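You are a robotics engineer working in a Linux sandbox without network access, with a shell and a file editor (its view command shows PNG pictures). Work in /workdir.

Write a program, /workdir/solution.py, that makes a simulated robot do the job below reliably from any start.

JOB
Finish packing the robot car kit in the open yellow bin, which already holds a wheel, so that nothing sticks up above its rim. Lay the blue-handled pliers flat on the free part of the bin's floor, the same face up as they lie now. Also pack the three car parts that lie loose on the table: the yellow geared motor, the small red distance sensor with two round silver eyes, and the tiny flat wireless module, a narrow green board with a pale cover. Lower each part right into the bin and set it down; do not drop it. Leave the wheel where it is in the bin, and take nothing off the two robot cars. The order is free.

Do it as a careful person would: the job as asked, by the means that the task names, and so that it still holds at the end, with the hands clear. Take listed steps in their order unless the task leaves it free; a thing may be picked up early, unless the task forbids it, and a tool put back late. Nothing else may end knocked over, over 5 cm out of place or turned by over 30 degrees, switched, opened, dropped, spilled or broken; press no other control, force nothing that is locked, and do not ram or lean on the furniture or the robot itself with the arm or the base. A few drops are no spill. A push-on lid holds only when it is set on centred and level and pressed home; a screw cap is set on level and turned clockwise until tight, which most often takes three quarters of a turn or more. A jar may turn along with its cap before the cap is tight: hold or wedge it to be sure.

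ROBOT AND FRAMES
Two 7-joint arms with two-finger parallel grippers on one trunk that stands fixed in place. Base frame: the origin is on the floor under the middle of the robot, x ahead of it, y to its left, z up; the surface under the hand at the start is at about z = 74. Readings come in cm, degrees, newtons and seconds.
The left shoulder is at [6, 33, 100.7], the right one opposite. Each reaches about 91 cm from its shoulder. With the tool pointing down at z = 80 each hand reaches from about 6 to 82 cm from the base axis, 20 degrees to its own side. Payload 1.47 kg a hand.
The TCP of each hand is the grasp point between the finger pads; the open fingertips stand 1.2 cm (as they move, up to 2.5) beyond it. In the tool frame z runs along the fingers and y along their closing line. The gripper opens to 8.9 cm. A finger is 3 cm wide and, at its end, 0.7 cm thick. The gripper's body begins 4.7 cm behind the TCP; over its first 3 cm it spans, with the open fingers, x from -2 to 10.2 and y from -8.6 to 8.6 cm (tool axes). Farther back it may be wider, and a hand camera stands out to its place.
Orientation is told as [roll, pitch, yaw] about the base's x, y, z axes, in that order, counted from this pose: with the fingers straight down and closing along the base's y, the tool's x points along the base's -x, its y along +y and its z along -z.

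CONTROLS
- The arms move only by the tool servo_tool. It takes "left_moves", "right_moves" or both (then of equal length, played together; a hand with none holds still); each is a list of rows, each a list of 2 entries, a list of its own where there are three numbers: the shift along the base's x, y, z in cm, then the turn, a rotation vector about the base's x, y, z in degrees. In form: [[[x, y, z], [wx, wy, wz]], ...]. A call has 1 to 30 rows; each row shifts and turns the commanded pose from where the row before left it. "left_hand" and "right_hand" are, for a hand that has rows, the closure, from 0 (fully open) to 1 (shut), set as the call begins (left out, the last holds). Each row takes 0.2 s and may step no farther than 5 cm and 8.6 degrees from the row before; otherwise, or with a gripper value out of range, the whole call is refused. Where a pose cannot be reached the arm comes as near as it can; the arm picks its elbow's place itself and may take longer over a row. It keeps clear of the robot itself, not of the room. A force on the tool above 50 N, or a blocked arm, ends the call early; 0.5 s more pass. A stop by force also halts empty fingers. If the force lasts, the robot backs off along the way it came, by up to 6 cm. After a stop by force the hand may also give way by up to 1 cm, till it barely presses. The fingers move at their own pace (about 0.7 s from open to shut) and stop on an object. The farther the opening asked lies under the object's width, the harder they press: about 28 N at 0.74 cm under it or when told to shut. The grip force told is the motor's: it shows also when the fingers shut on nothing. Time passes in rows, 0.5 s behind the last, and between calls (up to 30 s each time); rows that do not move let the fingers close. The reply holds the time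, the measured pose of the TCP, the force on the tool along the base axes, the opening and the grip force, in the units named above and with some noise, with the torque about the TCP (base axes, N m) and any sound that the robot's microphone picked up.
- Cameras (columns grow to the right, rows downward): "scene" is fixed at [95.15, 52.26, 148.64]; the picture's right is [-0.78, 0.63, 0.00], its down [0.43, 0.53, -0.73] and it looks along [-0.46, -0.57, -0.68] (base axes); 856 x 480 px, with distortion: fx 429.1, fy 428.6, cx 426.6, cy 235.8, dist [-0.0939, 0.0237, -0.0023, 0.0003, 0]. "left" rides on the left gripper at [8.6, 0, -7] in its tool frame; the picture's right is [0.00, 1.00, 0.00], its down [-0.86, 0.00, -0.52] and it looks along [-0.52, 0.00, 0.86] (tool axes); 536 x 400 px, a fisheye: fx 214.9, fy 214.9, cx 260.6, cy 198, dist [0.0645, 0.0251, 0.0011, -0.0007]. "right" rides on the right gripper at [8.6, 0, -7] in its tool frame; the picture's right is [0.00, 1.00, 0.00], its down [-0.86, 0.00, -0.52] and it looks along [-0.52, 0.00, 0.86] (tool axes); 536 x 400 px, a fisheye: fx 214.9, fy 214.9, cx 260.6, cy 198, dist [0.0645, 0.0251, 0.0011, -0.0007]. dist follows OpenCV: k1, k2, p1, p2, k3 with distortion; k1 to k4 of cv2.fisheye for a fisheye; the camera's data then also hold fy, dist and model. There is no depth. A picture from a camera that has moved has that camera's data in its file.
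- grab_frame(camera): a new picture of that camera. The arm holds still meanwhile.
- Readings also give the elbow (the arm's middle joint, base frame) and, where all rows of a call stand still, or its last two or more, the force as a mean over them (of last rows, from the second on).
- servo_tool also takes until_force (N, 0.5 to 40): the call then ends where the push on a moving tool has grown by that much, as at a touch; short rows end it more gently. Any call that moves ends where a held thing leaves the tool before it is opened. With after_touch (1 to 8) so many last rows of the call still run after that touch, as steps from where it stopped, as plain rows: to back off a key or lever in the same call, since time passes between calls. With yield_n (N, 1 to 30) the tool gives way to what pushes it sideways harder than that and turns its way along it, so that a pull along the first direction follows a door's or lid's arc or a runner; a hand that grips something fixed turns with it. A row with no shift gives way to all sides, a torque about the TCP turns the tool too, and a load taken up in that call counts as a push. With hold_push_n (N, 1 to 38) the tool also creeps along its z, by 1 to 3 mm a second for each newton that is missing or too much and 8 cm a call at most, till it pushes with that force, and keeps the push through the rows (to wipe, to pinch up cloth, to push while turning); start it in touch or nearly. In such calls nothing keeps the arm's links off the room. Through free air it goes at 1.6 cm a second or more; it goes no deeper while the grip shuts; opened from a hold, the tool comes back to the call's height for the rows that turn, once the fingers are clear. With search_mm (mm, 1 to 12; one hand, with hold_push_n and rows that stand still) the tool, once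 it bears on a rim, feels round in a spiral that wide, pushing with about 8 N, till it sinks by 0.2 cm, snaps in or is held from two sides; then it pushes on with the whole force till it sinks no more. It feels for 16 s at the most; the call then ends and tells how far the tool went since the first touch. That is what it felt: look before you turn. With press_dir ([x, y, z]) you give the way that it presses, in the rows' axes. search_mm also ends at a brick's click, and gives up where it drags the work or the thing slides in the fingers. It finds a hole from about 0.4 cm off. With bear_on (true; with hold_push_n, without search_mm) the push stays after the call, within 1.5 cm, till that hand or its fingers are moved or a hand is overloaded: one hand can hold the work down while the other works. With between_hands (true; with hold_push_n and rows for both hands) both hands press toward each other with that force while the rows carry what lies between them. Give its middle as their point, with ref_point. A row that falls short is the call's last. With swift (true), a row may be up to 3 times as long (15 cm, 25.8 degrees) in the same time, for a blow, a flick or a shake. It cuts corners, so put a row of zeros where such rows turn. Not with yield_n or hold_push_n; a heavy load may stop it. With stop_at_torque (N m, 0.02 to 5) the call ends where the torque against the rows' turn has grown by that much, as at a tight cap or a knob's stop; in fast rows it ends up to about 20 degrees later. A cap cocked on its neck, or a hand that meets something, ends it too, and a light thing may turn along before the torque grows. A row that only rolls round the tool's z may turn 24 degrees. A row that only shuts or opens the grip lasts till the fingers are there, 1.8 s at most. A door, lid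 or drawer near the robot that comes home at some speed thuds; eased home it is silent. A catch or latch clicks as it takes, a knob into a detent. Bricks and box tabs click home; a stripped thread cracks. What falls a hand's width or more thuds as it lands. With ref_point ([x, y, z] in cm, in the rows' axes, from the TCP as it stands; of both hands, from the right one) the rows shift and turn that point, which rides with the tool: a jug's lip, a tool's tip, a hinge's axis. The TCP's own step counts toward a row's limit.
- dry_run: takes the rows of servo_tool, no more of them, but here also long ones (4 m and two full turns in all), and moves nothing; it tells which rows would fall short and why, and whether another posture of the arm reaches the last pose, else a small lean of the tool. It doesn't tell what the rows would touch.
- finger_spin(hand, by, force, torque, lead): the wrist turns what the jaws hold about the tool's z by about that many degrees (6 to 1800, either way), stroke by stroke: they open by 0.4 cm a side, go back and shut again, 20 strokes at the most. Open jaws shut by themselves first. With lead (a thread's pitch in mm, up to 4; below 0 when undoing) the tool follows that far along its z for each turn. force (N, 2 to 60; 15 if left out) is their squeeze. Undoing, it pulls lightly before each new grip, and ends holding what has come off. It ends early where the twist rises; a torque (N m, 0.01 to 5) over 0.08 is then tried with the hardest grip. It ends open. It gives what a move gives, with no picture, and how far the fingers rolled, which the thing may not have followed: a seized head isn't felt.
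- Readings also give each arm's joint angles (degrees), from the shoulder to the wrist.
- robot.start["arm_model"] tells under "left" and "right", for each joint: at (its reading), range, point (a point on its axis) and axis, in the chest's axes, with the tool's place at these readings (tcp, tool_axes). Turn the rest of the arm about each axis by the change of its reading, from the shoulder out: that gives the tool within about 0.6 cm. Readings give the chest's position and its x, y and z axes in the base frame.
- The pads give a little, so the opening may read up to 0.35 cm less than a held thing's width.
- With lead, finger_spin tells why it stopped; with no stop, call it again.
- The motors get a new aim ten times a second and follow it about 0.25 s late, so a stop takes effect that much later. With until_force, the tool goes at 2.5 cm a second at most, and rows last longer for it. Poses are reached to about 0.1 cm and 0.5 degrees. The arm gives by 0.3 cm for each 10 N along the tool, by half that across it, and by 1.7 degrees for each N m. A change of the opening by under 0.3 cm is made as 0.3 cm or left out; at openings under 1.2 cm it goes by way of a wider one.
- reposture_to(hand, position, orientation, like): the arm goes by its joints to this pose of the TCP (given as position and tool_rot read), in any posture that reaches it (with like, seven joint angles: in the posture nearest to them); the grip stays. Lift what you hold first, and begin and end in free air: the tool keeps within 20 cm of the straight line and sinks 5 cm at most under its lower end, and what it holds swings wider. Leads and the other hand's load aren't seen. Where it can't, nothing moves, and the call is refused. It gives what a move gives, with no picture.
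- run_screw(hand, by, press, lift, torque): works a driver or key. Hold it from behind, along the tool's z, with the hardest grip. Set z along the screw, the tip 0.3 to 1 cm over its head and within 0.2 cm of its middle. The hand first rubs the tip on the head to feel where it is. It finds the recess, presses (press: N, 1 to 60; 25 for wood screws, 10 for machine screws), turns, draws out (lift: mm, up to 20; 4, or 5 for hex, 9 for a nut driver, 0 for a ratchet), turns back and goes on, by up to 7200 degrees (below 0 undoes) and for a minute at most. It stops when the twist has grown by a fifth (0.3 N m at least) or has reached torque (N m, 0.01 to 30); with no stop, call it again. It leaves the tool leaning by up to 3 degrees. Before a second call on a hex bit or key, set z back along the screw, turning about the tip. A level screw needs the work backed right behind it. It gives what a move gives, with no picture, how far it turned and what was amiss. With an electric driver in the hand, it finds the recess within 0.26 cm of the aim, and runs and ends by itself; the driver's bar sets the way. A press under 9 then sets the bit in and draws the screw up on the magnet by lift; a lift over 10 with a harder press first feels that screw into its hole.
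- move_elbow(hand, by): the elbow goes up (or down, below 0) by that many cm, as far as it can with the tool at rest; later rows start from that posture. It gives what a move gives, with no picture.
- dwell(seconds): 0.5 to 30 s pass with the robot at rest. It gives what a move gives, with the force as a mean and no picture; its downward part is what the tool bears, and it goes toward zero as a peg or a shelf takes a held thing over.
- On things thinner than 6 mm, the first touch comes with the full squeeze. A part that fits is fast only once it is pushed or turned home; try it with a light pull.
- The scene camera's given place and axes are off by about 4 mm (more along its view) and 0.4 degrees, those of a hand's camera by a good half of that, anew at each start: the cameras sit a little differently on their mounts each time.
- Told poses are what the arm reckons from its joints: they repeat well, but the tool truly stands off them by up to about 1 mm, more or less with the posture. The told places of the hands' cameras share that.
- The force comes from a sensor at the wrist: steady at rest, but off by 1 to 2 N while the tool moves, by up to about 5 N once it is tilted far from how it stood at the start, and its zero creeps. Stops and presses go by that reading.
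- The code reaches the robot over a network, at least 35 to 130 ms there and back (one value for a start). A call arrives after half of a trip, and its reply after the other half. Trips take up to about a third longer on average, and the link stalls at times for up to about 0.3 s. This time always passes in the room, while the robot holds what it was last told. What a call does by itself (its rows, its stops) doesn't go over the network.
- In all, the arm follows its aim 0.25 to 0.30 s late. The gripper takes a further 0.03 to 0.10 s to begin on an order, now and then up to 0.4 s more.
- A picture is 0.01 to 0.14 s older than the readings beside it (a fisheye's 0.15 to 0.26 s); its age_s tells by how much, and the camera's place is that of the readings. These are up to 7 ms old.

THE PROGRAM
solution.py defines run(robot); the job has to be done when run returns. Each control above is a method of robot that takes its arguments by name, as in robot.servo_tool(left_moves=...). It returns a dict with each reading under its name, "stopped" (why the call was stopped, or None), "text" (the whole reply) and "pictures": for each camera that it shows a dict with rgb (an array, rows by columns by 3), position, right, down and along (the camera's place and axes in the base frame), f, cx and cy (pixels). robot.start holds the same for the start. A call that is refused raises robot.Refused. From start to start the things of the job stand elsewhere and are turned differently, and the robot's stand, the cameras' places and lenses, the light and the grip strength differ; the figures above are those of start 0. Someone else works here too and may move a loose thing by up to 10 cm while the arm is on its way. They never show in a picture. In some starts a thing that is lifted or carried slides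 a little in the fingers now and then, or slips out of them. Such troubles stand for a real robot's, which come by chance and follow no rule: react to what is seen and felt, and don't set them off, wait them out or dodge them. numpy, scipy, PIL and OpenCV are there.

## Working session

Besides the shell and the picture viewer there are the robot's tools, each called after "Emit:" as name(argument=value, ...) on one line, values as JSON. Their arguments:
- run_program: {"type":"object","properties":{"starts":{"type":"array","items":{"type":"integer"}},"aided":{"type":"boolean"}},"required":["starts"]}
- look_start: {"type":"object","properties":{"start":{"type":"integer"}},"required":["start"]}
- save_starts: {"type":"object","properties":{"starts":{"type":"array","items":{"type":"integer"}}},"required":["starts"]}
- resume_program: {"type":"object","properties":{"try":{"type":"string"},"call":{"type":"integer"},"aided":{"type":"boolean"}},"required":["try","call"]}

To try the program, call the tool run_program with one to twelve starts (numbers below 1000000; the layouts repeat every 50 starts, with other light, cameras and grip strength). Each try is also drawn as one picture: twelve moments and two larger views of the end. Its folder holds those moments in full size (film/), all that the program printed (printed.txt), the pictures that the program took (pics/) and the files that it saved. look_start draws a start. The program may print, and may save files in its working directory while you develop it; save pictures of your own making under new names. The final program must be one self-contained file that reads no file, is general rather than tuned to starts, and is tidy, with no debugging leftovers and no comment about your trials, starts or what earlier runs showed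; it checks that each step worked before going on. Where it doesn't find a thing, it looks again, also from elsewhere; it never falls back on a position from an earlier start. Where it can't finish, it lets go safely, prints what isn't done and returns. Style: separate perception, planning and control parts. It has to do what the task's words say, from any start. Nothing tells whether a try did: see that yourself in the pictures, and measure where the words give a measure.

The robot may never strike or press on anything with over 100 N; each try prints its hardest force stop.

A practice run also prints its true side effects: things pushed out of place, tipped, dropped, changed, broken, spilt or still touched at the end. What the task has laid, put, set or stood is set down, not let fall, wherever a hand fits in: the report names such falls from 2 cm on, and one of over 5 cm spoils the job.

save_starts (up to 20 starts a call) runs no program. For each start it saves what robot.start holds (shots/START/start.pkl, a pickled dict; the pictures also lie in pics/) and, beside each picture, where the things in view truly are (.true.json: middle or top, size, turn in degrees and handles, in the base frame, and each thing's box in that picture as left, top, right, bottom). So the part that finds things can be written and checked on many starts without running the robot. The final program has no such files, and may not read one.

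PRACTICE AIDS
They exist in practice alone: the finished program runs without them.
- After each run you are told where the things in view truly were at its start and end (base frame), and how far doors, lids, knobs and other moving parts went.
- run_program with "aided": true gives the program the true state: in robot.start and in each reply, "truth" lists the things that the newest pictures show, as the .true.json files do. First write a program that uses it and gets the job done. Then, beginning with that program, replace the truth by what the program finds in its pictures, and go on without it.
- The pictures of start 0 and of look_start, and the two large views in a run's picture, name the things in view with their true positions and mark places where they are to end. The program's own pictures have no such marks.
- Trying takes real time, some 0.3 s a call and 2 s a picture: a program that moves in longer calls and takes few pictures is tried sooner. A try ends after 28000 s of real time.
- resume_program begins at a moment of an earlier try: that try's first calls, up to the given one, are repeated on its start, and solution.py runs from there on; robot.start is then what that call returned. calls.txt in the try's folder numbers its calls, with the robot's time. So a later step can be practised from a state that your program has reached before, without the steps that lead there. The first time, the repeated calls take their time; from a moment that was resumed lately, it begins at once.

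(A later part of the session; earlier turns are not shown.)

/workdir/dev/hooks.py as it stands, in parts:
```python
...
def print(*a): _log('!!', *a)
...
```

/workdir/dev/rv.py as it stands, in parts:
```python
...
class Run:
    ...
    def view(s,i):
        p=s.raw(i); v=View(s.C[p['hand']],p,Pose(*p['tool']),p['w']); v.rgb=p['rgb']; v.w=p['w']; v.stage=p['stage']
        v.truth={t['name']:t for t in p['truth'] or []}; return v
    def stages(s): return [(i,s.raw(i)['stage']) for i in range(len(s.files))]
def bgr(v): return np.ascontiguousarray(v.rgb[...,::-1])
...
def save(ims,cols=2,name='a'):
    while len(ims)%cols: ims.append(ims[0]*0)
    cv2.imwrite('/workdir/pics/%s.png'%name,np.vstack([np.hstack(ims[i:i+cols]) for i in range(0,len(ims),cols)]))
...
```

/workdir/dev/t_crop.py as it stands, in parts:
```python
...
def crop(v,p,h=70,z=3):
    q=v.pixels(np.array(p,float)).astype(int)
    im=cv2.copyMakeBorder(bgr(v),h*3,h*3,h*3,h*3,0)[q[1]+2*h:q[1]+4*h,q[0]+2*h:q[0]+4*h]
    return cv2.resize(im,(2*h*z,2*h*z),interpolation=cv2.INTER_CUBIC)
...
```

```bash
cd /workdir && cat src/e_bin.py src/f_space.py; cat dev/x_rake.py; cat dev/hooks.py
```

```text
def yellow_outline(view, carried=None):
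    """Rays along the outline of the large yellow patches, where neither hand, load nor frame cuts it."""
    hand = view.fingers | (view.patch(carried, 8) if carried else False)
    light, red, blue = np.moveaxis(view.colour, -1, 0)
    yellow = np.exp(light - 0.3 * red - 0.2 * blue) * ((np.exp(red) + 1) / 2 - np.exp(blue))
    mask = view.visible & (blue < -0.22) & (red > -0.05) & (red < 0.4)
    mask &= yellow > 0.45 * cv2.dilate(yellow, np.ones((5, 5), np.uint8))
    mask = cv2.morphologyEx(mask.astype(np.uint8), cv2.MORPH_CLOSE, np.ones((5, 5), np.uint8))
    _, labels, stats, _ = cv2.connectedComponentsWithStats(mask)
    areas = stats[labels, cv2.CC_STAT_AREA] * mask
    mask = areas > max(1200, 0.15 * areas.max())
    joined = (mask | (cv2.dilate(hand.astype(np.uint8), disc(3)) > 0)).astype(np.uint8)
    columns, rows = np.vstack(cv2.findContours(joined, cv2.RETR_EXTERNAL, cv2.CHAIN_APPROX_NONE)[0])[::4, 0].T
    inner = cv2.erode((view.visible & ~hand).astype(np.uint8), disc(5), borderValue=0) > 0
    return view.rays[rows, columns][inner[rows, columns]]


def edge_gaps(pose, origins, rays):
    """How far each ray passes from the nearest of those edges that form the bin's silhouette."""
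    origins, rays = pose.inverse().apply(origins), (rays @ pose.axes)[:, None]
    facing = np.einsum("efk,nk->nef", BIN_EDGE_FACES[..., :3], origins) - BIN_EDGE_FACES[..., 3]
    silhouette = (facing.prod(-1) < 0) | (np.abs(facing).min(-1) < 1.0)
    starts, runs = origins[:, None] - BIN_EDGES[:, 0], BIN_EDGES[:, 1] - BIN_EDGES[:, 0]
    starts = starts - (starts * rays).sum(-1, keepdims=True) * rays
    runs = runs - (runs * rays).sum(-1, keepdims=True) * rays
    share = np.clip((starts * runs).sum(-1) / ((runs * runs).sum(-1) + 1e-9), 0, 1)
    return np.where(silhouette, np.linalg.norm(starts - share[..., None] * runs, axis=-1), 100.0).min(1)


def fit_bin(views, guesses, scales, carried=None):
    """The bin's pose whose edges best follow the yellow outlines, and the share of them that it explains.

    Among fits that are about as good, the one from the first guess is taken.
    """
    outlines = [yellow_outline(view, carried) for view in views]
    rays = np.vstack(outlines)
    origins = np.vstack([np.tile(view.pose.position, (len(part), 1)) for view, part in zip(views, outlines)])
    if len(rays) < 30:
        return None, 0.0

    def gaps(values, thinning=1):
        return edge_gaps(flat_pose(*values[:2], 5 * values[2]), origins[::thinning], rays[::thinning])

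    def settle(values, scale, thinning):
        simplex = values + np.vstack([np.zeros(3), scale * np.eye(3)])
        return minimize(lambda trial: np.log1p((gaps(trial, thinning) / scale) ** 2).mean(), values, method="Nelder-Mead",
                        options={"initial_simplex": simplex, "xatol": 0.05 * scale, "fatol": 1.0})

    results = []
    for guess in guesses:
        values = np.r_[guess.position[:2], bearing(guess.axes[:, 0]) / 5]
        for scale in scales:
            result = settle(values, scale, 1 + len(rays) // 400)
            values = result.x
        results.append(result)
    best = min(results, key=lambda item: item.fun + 0.1 * (item is not results[0]))
    values = settle(best.x, scales[-1], 1).x
    return flat_pose(*values[:2], 5 * values[2]), float((gaps(values) < 0.4).mean())


def refit_bin(view, pose, carried):
    """The pose of a bin that may have been moved, from one view close above it, or None."""
    for spread, scales in ((1.5, (0.6, 0.2)), (7.0, (3.0, 1.0, 0.2))):
        guesses = [pose.shifted(shift) for shift in lattice([0, -spread, spread], [0, -spread, spread], [0])]
        found, share = fit_bin([view], guesses, scales, carried)
        if share > 0.75:
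            return found
    return None


def find_bin(views):
    """The bin's pose from several views, or None."""
    places = np.vstack([view.ground((likeness("yellow", view.colour) > 0.6) & view.visible, 6.0) for view in views])
    if len(places) < 2000:
        return None
    middle = np.median(places, axis=0)
    guesses = [flat_pose(middle[0], middle[1], yaw) for yaw in range(0, 360, 45)]
    pose, share = fit_bin(views, guesses, (3.0, 1.0, 0.25))
    return pose if share > 0.5 else None


def find_wheel(views, bin_pose):
    """The middle of the dark tyre in the bin, in the bin's frame."""
    middles = lattice(steps(-3.75, 3.75, 0.25), steps(-8, 8, 0.25), [WHEEL_HEIGHT])
    tyre = np.array([heading(angle) for angle in range(0, 360, 20)]) * (WHEEL_RADIUS - 0.3)
    points = bin_pose.apply(middles[:, None] + tyre)
    votes = np.zeros(len(middles))
    for view in views:
        if np.linalg.norm((view.pose.position - bin_pose.position)[:2]) < 25:
            values = sample(view.layers, view.pixels(points))
            votes += (ramp(values[..., 0], -0.7, -1.2) * ramp(values[..., 2], -0.8, -0.4) * (values[..., 3] > 0.99)).mean(1)
    return middles[np.argmax(votes), :2]


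class Field:
    """Distances to the nearest obstacle on a grid; outside the grid the nearest cell counts."""

    def __init__(self, origin, cell, values):
        self.origin, self.cell, self.values = np.asarray(origin, float), cell, values.astype(np.float32)

    def __call__(self, points):
        places = ((points - self.origin) / self.cell).reshape(-1, 3).T
        return ndimage.map_coordinates(self.values, places, order=1, mode="nearest").reshape(points.shape[:-1])


class Clutter:
    """The room that other things may take up: all that no camera has looked through onto the bare table."""
    CELL = 0.5
    LOW = np.array([10.25, -62.25, TABLE_Z + 0.25])
    HIGH = np.array([115.25, 62.25, TABLE_Z + 31.25])
    TALLEST = 21.0
    OVERHANG = 14.0

    def __init__(self):
        self.axes = [steps(low, high, self.CELL) for low, high in zip(self.LOW, self.HIGH)]
        self.solid = np.ones([len(axis) for axis in self.axes], bool)
        self.solid[:, :, self.axes[2] > TABLE_Z + self.TALLEST] = False
        self.table = np.zeros(self.solid.shape[:2], bool)
        self.cached = None

    def carve(self, view, sightings, bin_pose):
        """Clear what a view shows to be empty. The bin and the things to pack are kept apart, as models.

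        The line of sight to a thing is cleared only at its own level, as thin wires may cross it higher up.
        """
        empty = view.bare.astype(np.uint8)
        yellow = cv2.dilate((likeness("yellow", view.colour) > 0.4).astype(np.uint8), np.ones((9, 9), np.uint8))
        cells = np.argwhere(self.solid)
        points = (self.LOW + cells * self.CELL).astype(np.float32)
        offsets = points - view.pose.position
        ranges = np.linalg.norm(offsets, axis=1)
        near = (ranges < 60) & (offsets[:, 2] < -0.3 * ranges)
        cells, points, offsets, ranges = cells[near], points[near], offsets[near], ranges[near]
        if not len(cells):
            return
        pixels = view.pixels(points)
        needed = np.maximum(0.2 * view.camera.focal[0] / ranges, 1.0)

        def inside(mask):
            return sample(cv2.distanceTransform(mask * view.visible, cv2.DIST_L2, 3), pixels) > needed

        free = inside(empty)
        for sighting in sightings:
            top = sighting.pose.apply(sighting.kind.points(20.0))[:, 2].max()
            free |= (points[:, 2] < top + self.CELL) & inside(empty | view.patch(sighting, 7))
        self.table[tuple(cells[free & (cells[:, 2] == 0), :2].T)] = True
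        rim_level = points + offsets * ((TABLE_Z + RIM_HEIGHT / 2 - points[:, 2]) / offsets[:, 2])[:, None]
        towards_bin = (np.abs(bin_pose.inverse().apply(rim_level)[:, :2]) < [14, 18]).all(1)
        free |= towards_bin & (points[:, 2] > TABLE_Z + RIM_HEIGHT) & inside(empty | yellow)
        self.solid[tuple(cells[free].T)] = False
        self.cached = None

    def obstacles(self, bin_pose):
        """Solid cells that hang together with something standing on the table."""
        columns = lattice(self.axes[0], self.axes[1], [TABLE_Z])
        local = np.abs(bin_pose.inverse().apply(columns)[:, :2]).reshape(self.table.shape + (2,))
        under_bin = (local < [10.5, 14.7]).all(2)
        top = np.zeros(self.table.shape, np.uint8)
        cv2.fillConvexPoly(top, cv2.convexHull(np.argwhere(self.table)[:, ::-1].astype(np.int32)), 1)
        standing = self.solid[:, :, 0] & (cv2.erode(top, np.ones((13, 13), np.uint8)) > 0) & ~under_bin
        apart = ndimage.distance_transform_edt(~standing) * self.CELL
        overhang = np.minimum(self.OVERHANG, 2.0 + 3.0 * (self.axes[2] - TABLE_Z))
        solid = self.solid & (apart[..., None] < overhang) & ~under_bin[..., None]
        roots = solid & (self.axes[2] < TABLE_Z + self.CELL)
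        return ndimage.binary_dilation(roots, np.ones((3, 3, 3)), int(self.TALLEST / self.CELL), solid)

    def distances(self, bin_pose):
        if self.cached is None:
            self.cached = Field(self.LOW, self.CELL, ndimage.distance_transform_edt(~self.obstacles(bin_pose)) * self.CELL)
        return self.cached


@dataclass
class Scene:
    """All that is known of the table. The wheel and the packed things are kept in the bin's frame."""
    bin_pose: Pose
    wheel: np.ndarray
    clutter: Clutter = field(default_factory=Clutter)
    loose: dict = field(default_factory=dict)
    packed: dict = field(default_factory=dict)

    def in_bin(self, point):
        return bool((np.abs(self.bin_pose.inverse().apply(point)[:2]) < [7.3, 11.5]).all())

    def prisms(self, places, without=None):
        """For the bin's walls and wheel, and for what is packed: level distances from places in its frame, and heights."""
        def prism(part):
            corners = part.pose.apply(lattice(*np.c_[-part.half, part.half]))
            axes = turn(bearing(part.pose.axes[:, 0]))
            half = np.abs((corners - part.pose.position) @ axes).max(0)
            return Block(part.colour, Pose(part.pose.position, axes), np.r_[half[:2], 1e3]).distance(places), corners[:, 2].max()

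        wheel = (np.linalg.norm(places[..., :2] - self.wheel, axis=-1) - WHEEL_RADIUS, WHEEL_HEIGHT)
        packed = [prism(replace(part, pose=pose @ part.pose))
                  for kind, pose in self.packed.items() if kind is not without for part in kind.blocks]
        return [prism(wall) for wall in BIN_WALLS] + [wheel], packed

    def obstacle_field(self, without=None):
        """Distances from the clutter, the bin and the loose things other than the given one."""
        clutter = self.clutter
        values = clutter.distances(self.bin_pose).values.copy()
        places = lattice(clutter.axes[0], clutter.axes[1], [TABLE_Z]).reshape(values.shape[:2] + (3,))
        near = np.linalg.norm(places - self.bin_pose.position, axis=-1) < 30
        fixed, packed = self.prisms(self.bin_pose.inverse().apply(places[near]), without)
        values[near] = np.minimum(values[near], prism_distances(fixed + packed, clutter.axes[2] - TABLE_Z))
        for kind, sighting in self.loose.items():
            if kind is not without:
                near = np.linalg.norm(places - sighting.pose.position, axis=-1) < 18
                points = places[near][:, None] + np.outer(clutter.axes[2] - TABLE_Z, UP)
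                values[near] = np.minimum(values[near], kind.distance(sighting.pose.inverse().apply(points)))
        return Field(clutter.LOW, clutter.CELL, values)


def prism_distances(prisms, heights):
    """Distances from upright prisms, for each of their places and each of the heights."""
    result = np.float32(100.0)
    for apart, top in prisms:
        above = (heights - top).astype(np.float32)
        apart = apart[..., None].astype(np.float32)
        distance = np.hypot(np.maximum(apart, 0), np.maximum(above, 0)) + np.minimum(np.maximum(apart, above), 0)
        result = np.minimum(result, distance)
    return result


def run(robot):
    team = Team(robot); scout = Scout(team); scout.survey(); packer = Packer(team, scout); scene = scout.scene
    arm = team.arms['left']; P = scene.loose[PLIERS].pose; ob = scene.obstacle_field(PLIERS); best = None
    for g in grasp_choices(PLIERS, P):
        ld = g.load(P)
        if g.lean == 0 and g.site.point[0] < -3 and g.tilt * np.sign(ld.held.axes[0, 0]) in (20, 30) and grasp_room(g, P, ob) > .8:
            ap = g.approach(P); e = all(reaches(arm.kinematics, ob, p) for p in (ap[0], ap[-1])) and way_up(arm.kinematics, ob, ap[0], hand_points(2.5), SAFE_Z)
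            if e and (best is None or (g.tilt, g.site.point[1]) > (best.grasp.tilt, best.grasp.site.point[1])): best = Plan('left', g, e, None, 0, 0, 0)
    g = best.grasp; _bi.print('grasp', g.site.point, g.tilt)
    thing = packer.close_in(arm, best); packer.pinch(arm, g, thing); ld = arm.load
    W = _Watch(robot, (31, 15))
    packer.carry(arm, at_height(ld.cradled(Pose(np.array([62., 12, 90]), turn(0) @ ld.held.axes.T)), ld.points, 84)); arm.picture()
    M = _true(MODULE); pitch, psi, sweep = PARAMS[int(M.position[0])]
    d = heading(psi); n = np.cross(UP, d); ext = np.abs((MODULE.points(20.) @ M.axes.T) @ n).max()
    def tool(tip):
        axes = turn(psi, pitch, 8 * g.site.free_side[1]); return Pose(np.array(tip) - axes @ [8.6, 0, -0.4], axes) @ ld.held.inverse()
    ins = M.position * [1, 1, 0] + [0, 0, 74] + n * (ext + 1.0) + d * 1.3; st = ins - d * 9
    packer.carry(arm, tool(st + UP * 3)); arm.move(tool(st + UP * 1.2)); arm.call('dwell', seconds=1); F0 = arm.reading('force')[2]; z0 = tool(st).position[2]; out = []
    for k in range(16):
        arm.servo([[[0, 0, -.15], [0, 0, 0]]]); arm.call('dwell', seconds=.6); F = arm.reading('force')[2] - F0; out.append('%.2f:%.1f' % (arm.pose.position[2] - z0, F))
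        if F > 1.2: break
    _bi.print(*out); arm.servo([[[0, 0, .25], [0, 0, 0]]]); arm.call('dwell', seconds=.6); dz = arm.pose.position[2] - z0
    def rep(s):
        arm.picture(); t = _true(MODULE); _bi.print(s, 'F', arm.reading('force')[2] - F0, 'w', arm.opening, t and (t.position[:2], round(bearing(t.axes[:, 0]))), W(), _cmp(PLIERS, arm.pose @ ld.held))
    rep('down')
    arm.move(tool(ins + UP * dz), .4); rep('in')
    arm.move(tool(ins + UP * dz - n * sweep / 2), .3); rep('half')
    arm.move(tool(ins + UP * dz - n * sweep - d), .3); rep('swept')
    arm.move(tool(ins + UP * 1.5 - n * (sweep - 1) - d * 7), 1); rep('out')
PARAMS = {79: (10, 0, 7), 81: (6, -10, 7), 75: (10, 0, 8)}


# ---------------- DEV HOOKS ----------------
import builtins as _bi, pickle as _pk, time as _tm
np.set_printoptions(precision=2, suppress=True, linewidth=170)
_T = {}
_N = [0]
_L = [None, 0]
_t0 = _tm.process_time()
def _log(*a):
    with open('log.txt', 'a') as f: _bi.print('[%3.0f|%d]' % (_L[0].readings['t'], _L[1]), *a, file=f)
def print(*a): _log('!!', *a)
_call = Link.call
def _lcall(self, control, **k):
    _L[0] = self; _L[1] += 1
    r = _call(self, control, **k)
    if r and 'as much as was asked' not in r: _log('STOP', control, r[:160])
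    return r
Link.call = _lcall
def _true(kind):
    t = _T.get(kind.name)
    if t is None: return None
    x, y = t['centre'][:2]
    if kind.name == 'pliers':
        p = np.array([x, y, 0]) + 0.78 * heading(t['yaw'] + 90); x, y = p[:2]
    return Pose(np.array([x, y, t['centre'][2]]), turn(t['yaw'] + {MOTOR: 90, SENSOR: 3, MODULE: -14}.get(kind, 0)))
def _cmp(kind, pose):
    t = _true(kind)
    return '' if t is None else 'err %s %.0f tilt %s/%.0f' % (pose.position - t.position, wrap(bearing(pose.axes[:, 0]) - bearing(t.axes[:, 0])), _T[kind.name]['tilt'], np.degrees(np.arccos(np.clip(pose.axes[2, 2], -1, 1))))
def _picture(self):
    self.call("dwell", seconds=0.5)
    r = self.link.robot.grab_frame(camera=self.name); _L[1] += 1
    if r.get('truth'): _T.clear()
    for t in r.get('truth') or []:
        if 'centre' in t: _T[t['name']] = t
    p = r['pictures'][self.name]
    ld = self.load and dict(kind=self.load.kind.name, held=(self.load.held.position, self.load.held.axes), site=self.load.site.point)
    sc = _SC[0] and dict(bin=(_SC[0].bin_pose.position, _SC[0].bin_pose.axes), packed={k.name: (v.position, v.axes) for k, v in _SC[0].packed.items()})
    _pk.dump(dict(p, hand=self.name, tool=(self.pose.position, self.pose.axes), w=self.opening, truth=r.get('truth'), stage=_STAGE[-1], load=ld, scene=sc), open('v%03d.pkl' % _N[0], 'wb')); _N[0] += 1
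    if self.load: _log('  held #%d w %.2f' % (_N[0] - 1, self.opening), _cmp(self.load.kind, self.pose @ self.load.held))
    return p, self.pose, self.opening
Arm.picture = _picture
_STAGE = ['']
_SC = [None]
def _wrap(cls, name, after=None):
    if not hasattr(cls, name): return
    f = getattr(cls, name)
    def g(self, *a, **k):
        _STAGE.append(name)
        try: r = f(self, *a, **k)
        finally: _STAGE.pop()
        if after:
            m = after(self, r, *a, **k)
            if m is not None: _log(name, m)
        return r
    setattr(cls, name, g)
def _plan(self, p, *a):
    g = p.grasp
    return '%s %s site %s flip %d skew %d tilt %d lean %d play %.1f strain %.2f cost %.2f lvl %.1f -> %s%s' % (g.kind.name[:6], p.hand, np.array(g.site.point[:2] + (g.site.width,)), g.flip, g.skew, g.tilt, g.lean, g.play, p.strain, p.cost, p.level, 'FETCH' if p.target is None else '%s %s' % (p.target.position[:2], tool_angles(p.target.axes)), ' SLIDE %s' % np.array(g.aside[:2]) if g.slides else '')
def _binerr(self):
    _SC[0] = self.scene
    b = self.scene.bin_pose; t = _T.get('parts bin')
    return '%s %.1f %s' % (b.position[:2], bearing(b.axes[:, 0]), '' if t is None else 'true %s %s' % (t['centre'][:2], t['yaw']))
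def _loose(s, k): return '%.2f %s' % (s.scene.loose[k].score, s.scene.loose[k].pose.position[:2]) if k in s.scene.loose else '-'
def _packed(s, k): return _cmp(k, s.scene.bin_pose @ s.scene.packed[k]) + ' at %s' % s.scene.packed[k].position if k in s.scene.packed else 'not packed'
_wrap(Scout, 'survey', lambda s, r: _binerr(s) + ' wheel %s ' % s.scene.wheel + ' | '.join(k.name[:4] + ' ' + _loose(s, k) for k in KINDS))
_wrap(Packer, 'plan', _plan)
_wrap(Scout, 'search', lambda s, r, k: _loose(s, k))
_wrap(Packer, 'close_in', lambda s, r, arm, p: '#%d %.2f %s' % (_N[0] - 1, s.scene.loose[p.grasp.kind].score, _cmp(p.grasp.kind, r)))
_wrap(Packer, 'pinch', lambda s, r, arm, *a: 'w %.2f held %s' % (arm.opening, arm.load.held.position))
_wrap(Packer, 'carry', lambda s, r, arm, *a: 'w %.2f q %s elbow z %.0f' % (arm.opening, arm.reading('joint angles').round(), arm.reading('elbow')[2]))
_wrap(Scout, 'measure_bin', lambda s, r, *a: _binerr(s))
_wrap(Packer, 'lower', lambda s, r, arm, pose, *a, **k: '%s early %.2f at %s %s F %s w %.2f' % (r, _Z[0] - pose.position[2], (s.scene.bin_pose.inverse() @ pose).position, tool_angles(pose.axes).round(), arm.reading('force'), arm.opening))
_wrap(Packer, 'stow')
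_wrap(Scout, 'confirm', lambda s, r, k: '#%d %s %s bin %s' % (_N[0] - 1, r, _packed(s, k), _binerr(s)))
_wrap(Packer, 'put_on_table', lambda *a: '')
_wrap(Packer, 'let_go', lambda *a: '')

import gzip as _gz
_init = Setback.__init__
def _sinit(self, *a):
    _init(self, *a)
    if _SC[0] is not None:
        s = _SC[0]; P = lambda p: (p.position, p.axes)
        arms = _TEAM[0].arms
        d = dict(bin=P(s.bin_pose), wheel=s.wheel, solid=np.packbits(s.clutter.solid), table=s.clutter.table, loose={k.name: P(v.pose) for k, v in s.loose.items()},
                 packed={k.name: P(v) for k, v in s.packed.items()}, readings={k: v for k, v in _L[0].readings.items() if k != 'pictures'},
                 start={k: v for k, v in _L[0].robot.start.items() if k != 'pictures'},
                 loads={n: (a.load.kind.name, a.load.kind.sites.index(a.load.site), P(a.load.held), a.load.width, a.load.up) for n, a in arms.items() if a.load})
        _pk.dump(d, _gz.open('scene%03d.gz' % _L[1], 'wb'))
    _log('  setback', str(self)[:60], 'in', _STAGE[-1])
Setback.__init__ = _sinit
_TEAM = [None]
_wrap(Team, '__init__', lambda s, *a: _TEAM.__setitem__(0, s))

_Z = [0]
_servo = Arm.servo
def _sv(self, rows, **o):
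    r = _servo(self, rows, **o)
    if 'until_force' in o: _Z[0] = self.pose.position[2]
    return r
Arm.servo = _sv

def _scene(robot):
    _L[1] += 1
    return robot.grab_frame(camera='scene')['pictures']['scene']
def _proj(p, pts):
    loc = (np.array(pts, float) - p['position']) @ np.array([p['right'], p['down'], p['along']]).T
    K = np.array([[p['f'], 0, p['cx']], [0, p['fy'], p['cy']], [0, 0, 1]])
    return cv2.projectPoints(loc, np.zeros(3), np.zeros(3), K, np.array(p['dist'], float))[0][:, 0]
class _Watch:
    def __init__(s, robot, bx):
        s.robot = robot; p = _scene(robot); s.g = cv2.cvtColor(p['rgb'], cv2.COLOR_RGB2GRAY); s.C = []
        for xs in ((46, 54), (56, 64)):
            m = np.zeros_like(s.g); cv2.fillConvexPoly(m, cv2.convexHull(_proj(p, lattice(xs, [3, 10], [79, 81]) + [*bx, 0]).astype(np.int32)), 1)
            s.C.append(cv2.goodFeaturesToTrack(s.g, 60, 0.02, 3, mask=m))
        s.k = np.linalg.norm(np.array([bx[0] + 52, bx[1] + 6, 80]) - p['position']) / p['f']
    def __call__(s):
        g = cv2.cvtColor(_scene(s.robot)['rgb'], cv2.COLOR_RGB2GRAY); out = []
        for c in s.C:
            n, ok, _ = cv2.calcOpticalFlowPyrLK(s.g, g, c, None, winSize=(11, 11), maxLevel=2)
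            out.append(np.linalg.norm(np.median((n - c)[:, 0], 0)) * s.k)
        return '%.1f/%.1f' % tuple(out)
_W = [None]
_pinch = Packer.pinch
def _wpinch(self, arm, grasp, thing):
    if grasp.slides and not _W[0]: _W[0] = _Watch(arm.link.robot, self.scene.bin_pose.position[:2])
    try: return _pinch(self, arm, grasp, thing)
    finally:
        if grasp.slides: _log('!! car moved', _W[0]())
Packer.pinch = _wpinch
```

```bash
cd /workdir && cat dev/rv.py dev/t_crop.py dev/ed.py dev/lg.sh; ls runs/025_start1 | head -50; cat runs/025_start1/printed.txt | cut -c1-260 | head -20
```

```text
import sys; sys.path.insert(0,'/workdir/dev'); sys.path.insert(0,'/workdir')
import numpy as np, cv2, glob, pickle, time
from cam import tile
import sol
from sol import *
np.set_printoptions(precision=2, suppress=True, linewidth=170)
class Run:
    def __init__(s,name):
        s.dir=sorted(glob.glob('/workdir/runs/%s*'%name))[0]; s.files=sorted(glob.glob(s.dir+'/v*.pkl')); s.C={}
        P=[]
        for f in s.files[:14]:
            p=pickle.load(open(f,'rb'))
            if p['stage']=='survey': P.append(p)
        for h in('left','right'):
            Q=[p for p in P if p['hand']==h]
            s.C[h]=Camera(Q[0],Pose(*Q[0]['tool'])); s.C[h].calibrate(Q)
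            if hasattr(s.C[h],'balance'): s.C[h].balance([(p,Pose(*p['tool']),p['w']) for p in Q])
    def raw(s,i): return pickle.load(open(s.files[i],'rb'))
    def view(s,i):
        p=s.raw(i); v=View(s.C[p['hand']],p,Pose(*p['tool']),p['w']); v.rgb=p['rgb']; v.w=p['w']; v.stage=p['stage']
        v.truth={t['name']:t for t in p['truth'] or []}; return v
    def stages(s): return [(i,s.raw(i)['stage']) for i in range(len(s.files))]
def bgr(v): return np.ascontiguousarray(v.rgb[...,::-1])
def dots(im,v,pts,col=(255,0,255),z=1):
    for q in v.pixels(pts): cv2.circle(im,tuple((q*z).round().astype(int)),0,col,-1)
    return im
def save(ims,cols=2,name='a'):
    while len(ims)%cols: ims.append(ims[0]*0)
    cv2.imwrite('/workdir/pics/%s.png'%name,np.vstack([np.hstack(ims[i:i+cols]) for i in range(0,len(ims),cols)]))
from data import truepose, show
def parts(M,v,pose,on_table=True):
    g=M.outline((pose.position-v.pose.position)@pose.axes); out=[]
    for n,p in g.items():
        c=sample(v.layers,v.pixels(pose.apply(p)))
        out.append('%s %s bare %.2f fit %.2f'%(n,np.median(c[:,:3],0),np.maximum(c[:,3]-1,0).mean(),likeness(n if n not in('rim','halo') else 'pale',c).mean()))
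    return '\n   '.join(out)
KN={k.name:k for k in KINDS}
def carried(R,i,v):
    l=R.raw(i)['load']; return l and Sighting(KN[l['kind']],v.tool@Pose(*l['held']),1)
def truebin(v):
    t=v.truth['parts bin']; return flat_pose(*t['centre'][:2],t['yaw']) if 'centre' in t else flat_pose(*t['top'][:2],t['yaw'])
import gzip
def load_scene(path):
    d=pickle.load(gzip.open(glob.glob('/workdir/runs/'+path)[0],'rb'))
    sc=Scene(Pose(*d['bin']),d['wheel']); c=sc.clutter
    c.solid=np.unpackbits(d['solid'])[:c.solid.size].reshape(c.solid.shape).astype(bool); c.table=d['table']
    sc.loose={KN[k]:Sighting(KN[k],Pose(*v),1) for k,v in d['loose'].items()}
    sc.packed={KN[k]:Pose(*v) for k,v in d['packed'].items()}
    K={h:Kinematics(d['start'],h) for h in('left','right')}
    r=d['readings']
    tools={h:Pose(np.array(r[h+'_position']),tool_axes(*r[h+'_tool_rot'][::-1])) for h in K}
    joints={h:np.radians(r[h+'_joint angles']) for h in K}
    loads={h:Load(KN[l[0]],KN[l[0]].sites[l[1]],Pose(*l[2]),l[3],l[4]) for h,l in d['loads'].items()}
    return sc,K,tools,joints,loads
class FakeTeam: pass
def rebuild(name,last=None,kinds=(MODULE,),poses=None):
    R=Run(name); S=R.stages(); sv=[R.view(i) for i,s in S if s=='survey']
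    sc=Scout(FakeTeam()); b=find_bin(sv); sc.scene=Scene(b,find_wheel(sv,b))
    for k in KINDS: sc.spot(k,sv)
    for k,p in (poses or {}).items(): sc.scene.loose[k]=Sighting(k,p,1)
    for v in sv: sc.map(v)
    for k in KINDS:
        if k not in kinds and k is not SENSOR: sc.scene.loose.pop(k,None)
    for i,s in S:
        if s in('plan','search') and (last is None or i<=last): sc.map(R.view(i))
    return sc.scene,R
from rv import *
def crop(v,p,h=70,z=3):
    q=v.pixels(np.array(p,float)).astype(int)
    im=cv2.copyMakeBorder(bgr(v),h*3,h*3,h*3,h*3,0)[q[1]+2*h:q[1]+4*h,q[0]+2*h:q[0]+4*h]
    return cv2.resize(im,(2*h*z,2*h*z),interpolation=cv2.INTER_CUBIC)
if __name__=='__main__':
    ims=[]
    R=Run('021_start51')
    for i in (20,23,26): ims.append(crop(R.view(i),[79.6,14.2,78]))
    R=Run('021_start65'); I=[i for i,s in R.stages() if s=='plan']
    for i in (I[0],I[2],I[3]): ims.append(crop(R.view(i),[81.4,11.9,78]))
    save(ims,3)
def sub(f,a,b):
    if '/' not in f: 
        import glob; f=glob.glob('/workdir/src/%s_*'%f)[0]
    s=open(f).read(); assert s.count(a)==1,(f,a[:60],s.count(a)); open(f,'w').write(s.replace(a,b))
def between(f,a,b,new):
    """replace from a (inclusive) up to b (exclusive)"""
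    if '/' not in f: 
        import glob; f=glob.glob('/workdir/src/%s_*'%f)[0]
    s=open(f).read(); assert s.count(a)==1,(f,a[:60],s.count(a)); i=s.index(a); j=len(s) if b is None else s.index(b,i+1)
    open(f,'w').write(s[:i]+new+s[j:])
#!/bin/bash
# short digest of runs: lg.sh 016
for d in /workdir/runs/$1*; do echo "== $(basename $d) $(tail -1 $d/log.txt | cut -d']' -f1)]"; 
python3 - $d/log.txt <<'PY'
import sys,re
out=[]
for l in open(sys.argv[1]):
    m=re.match(r'\[ *(\d+)\|(\d+)\] +(.*)',l)
    if not m: continue
    n,t=m.group(2),m.group(3)
    if t.startswith('plan'):
        g=re.search(r'plan (\w+) (\w)\w+ site \[.* (\S+) *\] flip \S+ skew (\S+) tilt (\S+) lean (\S+) play \S+ strain (\S+) cost \S+ lvl (\S+) -> (.*)',t)
        out.append('\n  %s %s w%s s%s t%s l%s st%s%s%s'%(g[1][:4],g[2],g[3],g[4],g[5],g[6],g[7],'' if g[8]=='0.4' else ' L'+g[8],(' FETCH' if 'FETCH' in g[9] else '')+(g[9][g[9].index(' SLIDE'):] if 'SLIDE' in g[9] else '')))
    elif t.startswith('close_in'): out.append(' c'+t.split()[1]+':'+t.split()[2])
    elif t.startswith('lower'): out.append(' low%s%s'%('' if 'True' in t else '-FAIL',t.split()[3]))
    elif t.startswith('held'):
        e=re.search(r'err \[(.*?)\] (\S+) tilt (\S+)/(\S+)',t)
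        if e:
            v=[float(x) for x in e[1].split()]
            if max(map(abs,v))>.45 or abs(float(e[2]))>8: out.append(' HELD(%s)'%t[5:])
    elif t.startswith('setback'): out.append(' <%s @%s>'%(t[8:],n))
    elif t.startswith('STOP'): out.append(' STOP@%s(%s)'%(n,t[5:110]))
    elif t.startswith('search'): out.append(' '+t)
    elif t.startswith('confirm'): out.append(' ok:'+t.split()[2])
    elif t.startswith('!!') and ':' not in t: out.append(' '+t)
print(''.join(out)[1:])
PY
done
calls.txt
film
film.png
log.txt
pics
printed.txt
solution.py
v000.pkl
v001.pkl
v002.pkl
v003.pkl
v004.pkl
v005.pkl
v006.pkl
v007.pkl
v008.pkl
v009.pkl
v010.pkl
v011.pkl
v012.pkl
v013.pkl
v014.pkl
v015.pkl
v016.pkl
v017.pkl
v018.pkl
grasp (-3.2, 1.92, 0) 20
1.03:-0.1 0.84:-0.1 0.77:-0.1 0.62:-0.2 0.44:0.0 0.30:0.0 0.13:-0.1 0.01:0.6 -0.10:1.5
down F -0.10000000000000009 w 1.41 (array([79.6, 14.2]), -2) 0.0/0.0 err [ 0.13  0.29 -0.16] 2 tilt 11/13
in F 0.10000000000000009 w 1.41 (array([82.1, 13.3]), -28) 0.9/0.9 err [ 0.08  0.23 -0.16] 2 tilt 11/13
half F 2.0 w 1.41 (array([82.4, 10.6]), -26) 1.8/1.2 err [ 0.12  0.26 -0.17] 2 tilt 11/13
swept F -0.19999999999999973 w 1.41 (array([82.4,  9.4]), -23) 1.8/0.9 err [ 0.1   0.25 -0.13] 2 tilt 11/13
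out F -0.2999999999999998 w 1.41 (array([82.4,  9.4]), -23) 1.8/0.9 err [ 0.14  0.23 -0.17] 2 tilt 12/13
```

```bash
cd /workdir/dev && python3 -c "
from t_crop import *
R=Run('025_start1'); print(R.stages()[-7:])
ims=[crop(R.view(i),[79.6,14.2,75],60,4) for i in (14,15,16)]
R=Run('025_start15')
ims+=[crop(R.view(i),[81.4,11.9,75],60,4) for i in (14,15,16)]
save(ims,3)
"; ls ../runs/025_start1/film
```

```text
[(12, 'close_in'), (13, ''), (14, ''), (15, ''), (16, ''), (17, ''), (18, '')]
00_0s.png
01_13s.png
02_26s.png
03_44s.png
04_66s.png
05_78s.png
06_88s.png
07_99s.png
08_112s.png
09_125s.png
10_134s.png
11_138s.png
```

View /workdir/pics/a.png

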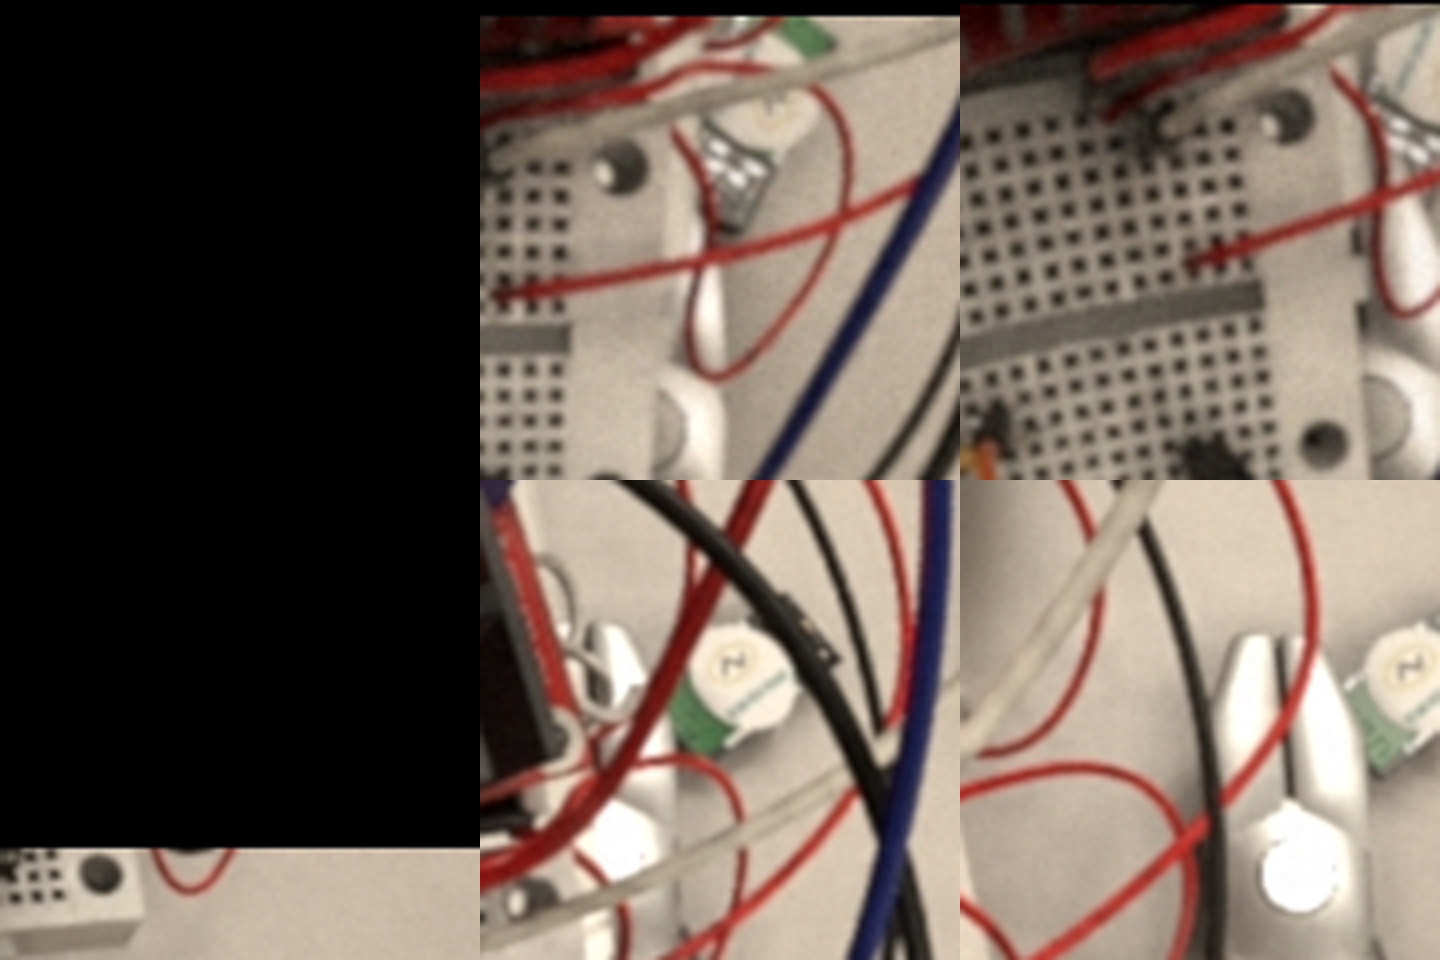

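```bash
cd /workdir/dev && python3 -c "
from t_crop import *
R=Run('025_start1')
ims=[bgr(R.view(i)) for i in (13,14,15,16,17,18)]
save(ims,3)
"
```

```text
(no output)
```

View /workdir/pics/a.png

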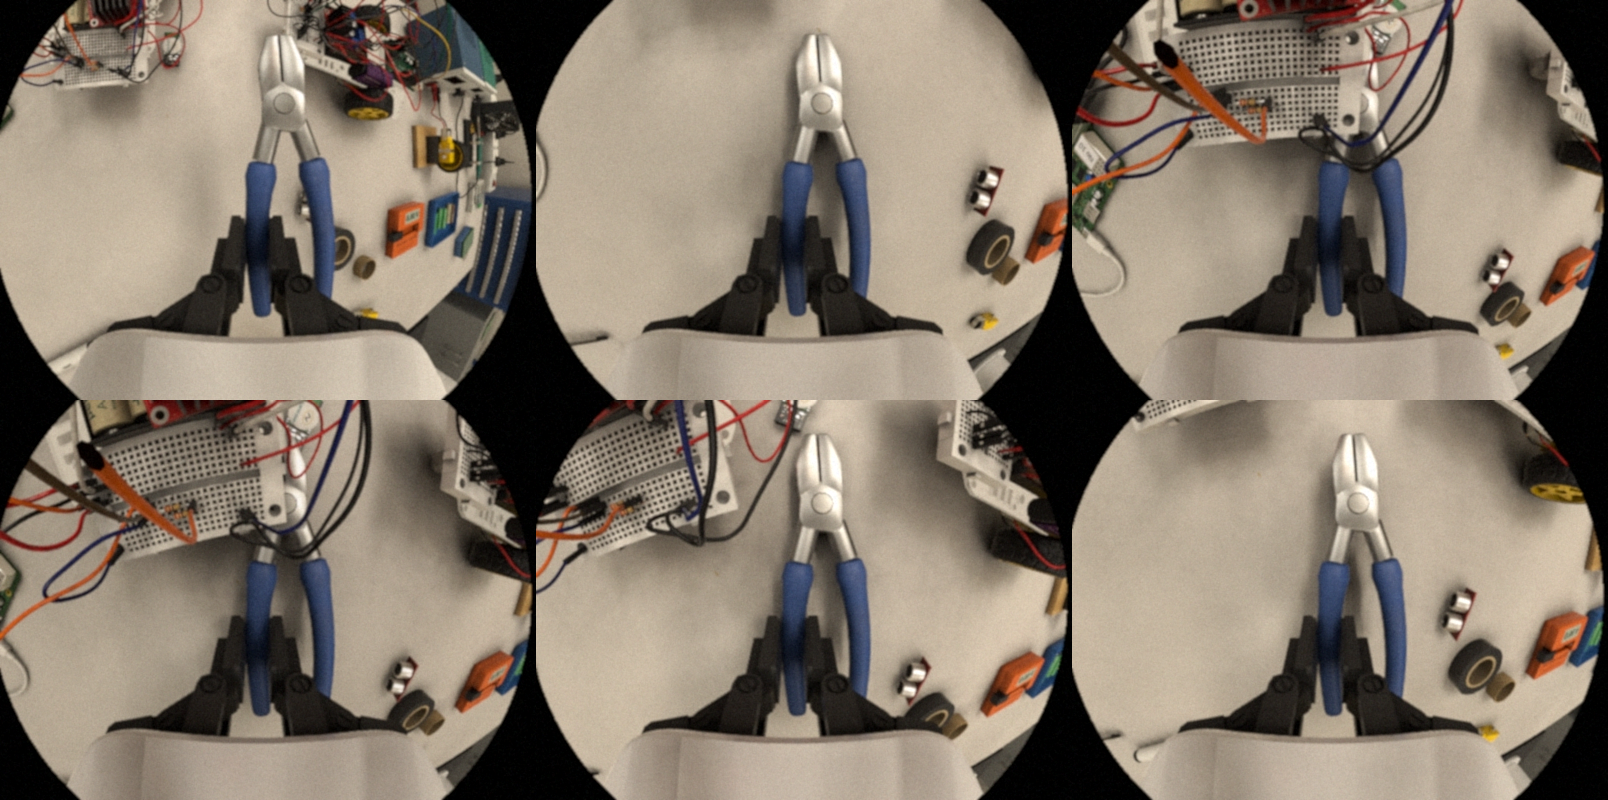

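```bash
cd /workdir && for d in runs/021_*; do echo -n "$(basename $d) "; grep -h "confirm" $d/log.txt | sed -E 's/.*err \[.*\] (\S+) tilt \S+ at (\[[^]]*\]).*/\2/' | tr '\n' ' '; grep -h "lower True" $d/log.txt | head -1 | sed -E 's/.*at (\[[^]]*\]) (\[[^]]*\]).*/P:\1\2/'; done | cut -c1-200; grep -l "no longer\|otherwise" runs/0*/log.txt | wc -l; grep -h "setback" runs/01[4-9]*/log.txt runs/02[1]*/log.txt | sed -E 's/.*setback //' | sort | uniq -c | sort -rn | head
```

```text
021_start50 [-2.46 -1.5   1.63] [ 3.17 -0.9   1.78] [ 3.38 -7.85  1.05] [ 2.19 -4.96  1.49] P:[-0.5  -3.5   3.38][90. 10. 10.]
021_start51 [-2.85 -1.63  1.62] [ 3.13 -0.73  1.72] [ 2.99 -8.03  0.8 ] [ 2.58 -4.8   1.28] P:[-0.75  0.75  3.39][90. 10. 10.]
021_start52 [-3.18 -1.59  1.54] [ 3.12 -0.8   1.57] [ 2.39 -8.1   1.24] [ 3.87 -4.48  1.31] P:[-1.  -4.   3.5][-90.  20. -10.]
021_start54 [-2.78 -1.64  1.57] [ 3.08 -0.87  1.56] [ 3.47 -7.84  1.05] [ 3.08 -4.64  1.28] P:[-0.75 -4.    3.39][ 90. -10.  10.]
021_start55 [-2.7  -1.65  1.62] [ 3.34 -1.04  1.8 ] [ 2.22 -6.35  1.  ] [ 4.35 -8.65  1.44] P:[-0.75  0.5   3.17][90.  0. 10.]
021_start56 [-2.78 -1.69  1.61] [ 3.12 -0.62  1.58] [ 2.45 -6.68  0.89] [ 4.66 -6.23  2.11] P:[-0.75 -4.    3.37][ 90. -10.  10.]
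021_start58 [-3.96 -1.44  1.64] [ 3.06 -0.62  1.56] [ 3.23 -8.11  1.04] [ 3.47 -4.7   1.23] P:[-1.   -2.75  3.98][110.  25.  20.]
021_start59 [-2.85 -1.6   1.54] [ 3.19 -0.6   1.57] [ 3.38 -7.82  1.04] [ 2.68 -4.43  1.34] P:[-0.75  0.75  3.38][90. 10. 10.]
021_start61 [-2.84 -1.54  1.6 ] [ 3.19 -0.46  1.67] [ 3.39 -7.79  1.12] [ 3.42 -4.43  1.58] P:[-0.75  0.75  3.39][90. 10. 10.]
021_start63 [-2.81 -1.64  1.64] [ 3.06 -0.74  1.7 ] [ 2.69 -7.93  0.87] [ 2.28 -4.03  1.21] P:[-0.75  0.75  3.39][90. 10. 10.]
021_start65 [-2.85 -1.35  1.58] [ 2.98 -0.44  1.72] [ 3.57 -4.1   1.44] P:[-0.75  1.    3.38][90. 10. 10.]
021_start68 [-3.18 -1.67  1.58] [ 2.98 -0.59  1.59] [ 2.05 -6.46  1.07] [ 4.4  -4.27  1.57] P:[-1.    0.75  3.38][90. 10. 10.]
6
      4 there is no clear way to carry it in carry
      3 there is no room for the hand at it in plan
      3 the fingertips did not meet the surface where it should be in pinch
      3 the fingers closed to 0.0 cm in pinch
      1 the tool did not get to its pose in plan
      1 the fingers closed to 2.5 cm in pinch
      1 the fingers closed to 0.2 cm in pinch
      1 stopped in row 2 (left hand): the arm was blocked; the comma in x
      1 it is not to be seen in search
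```

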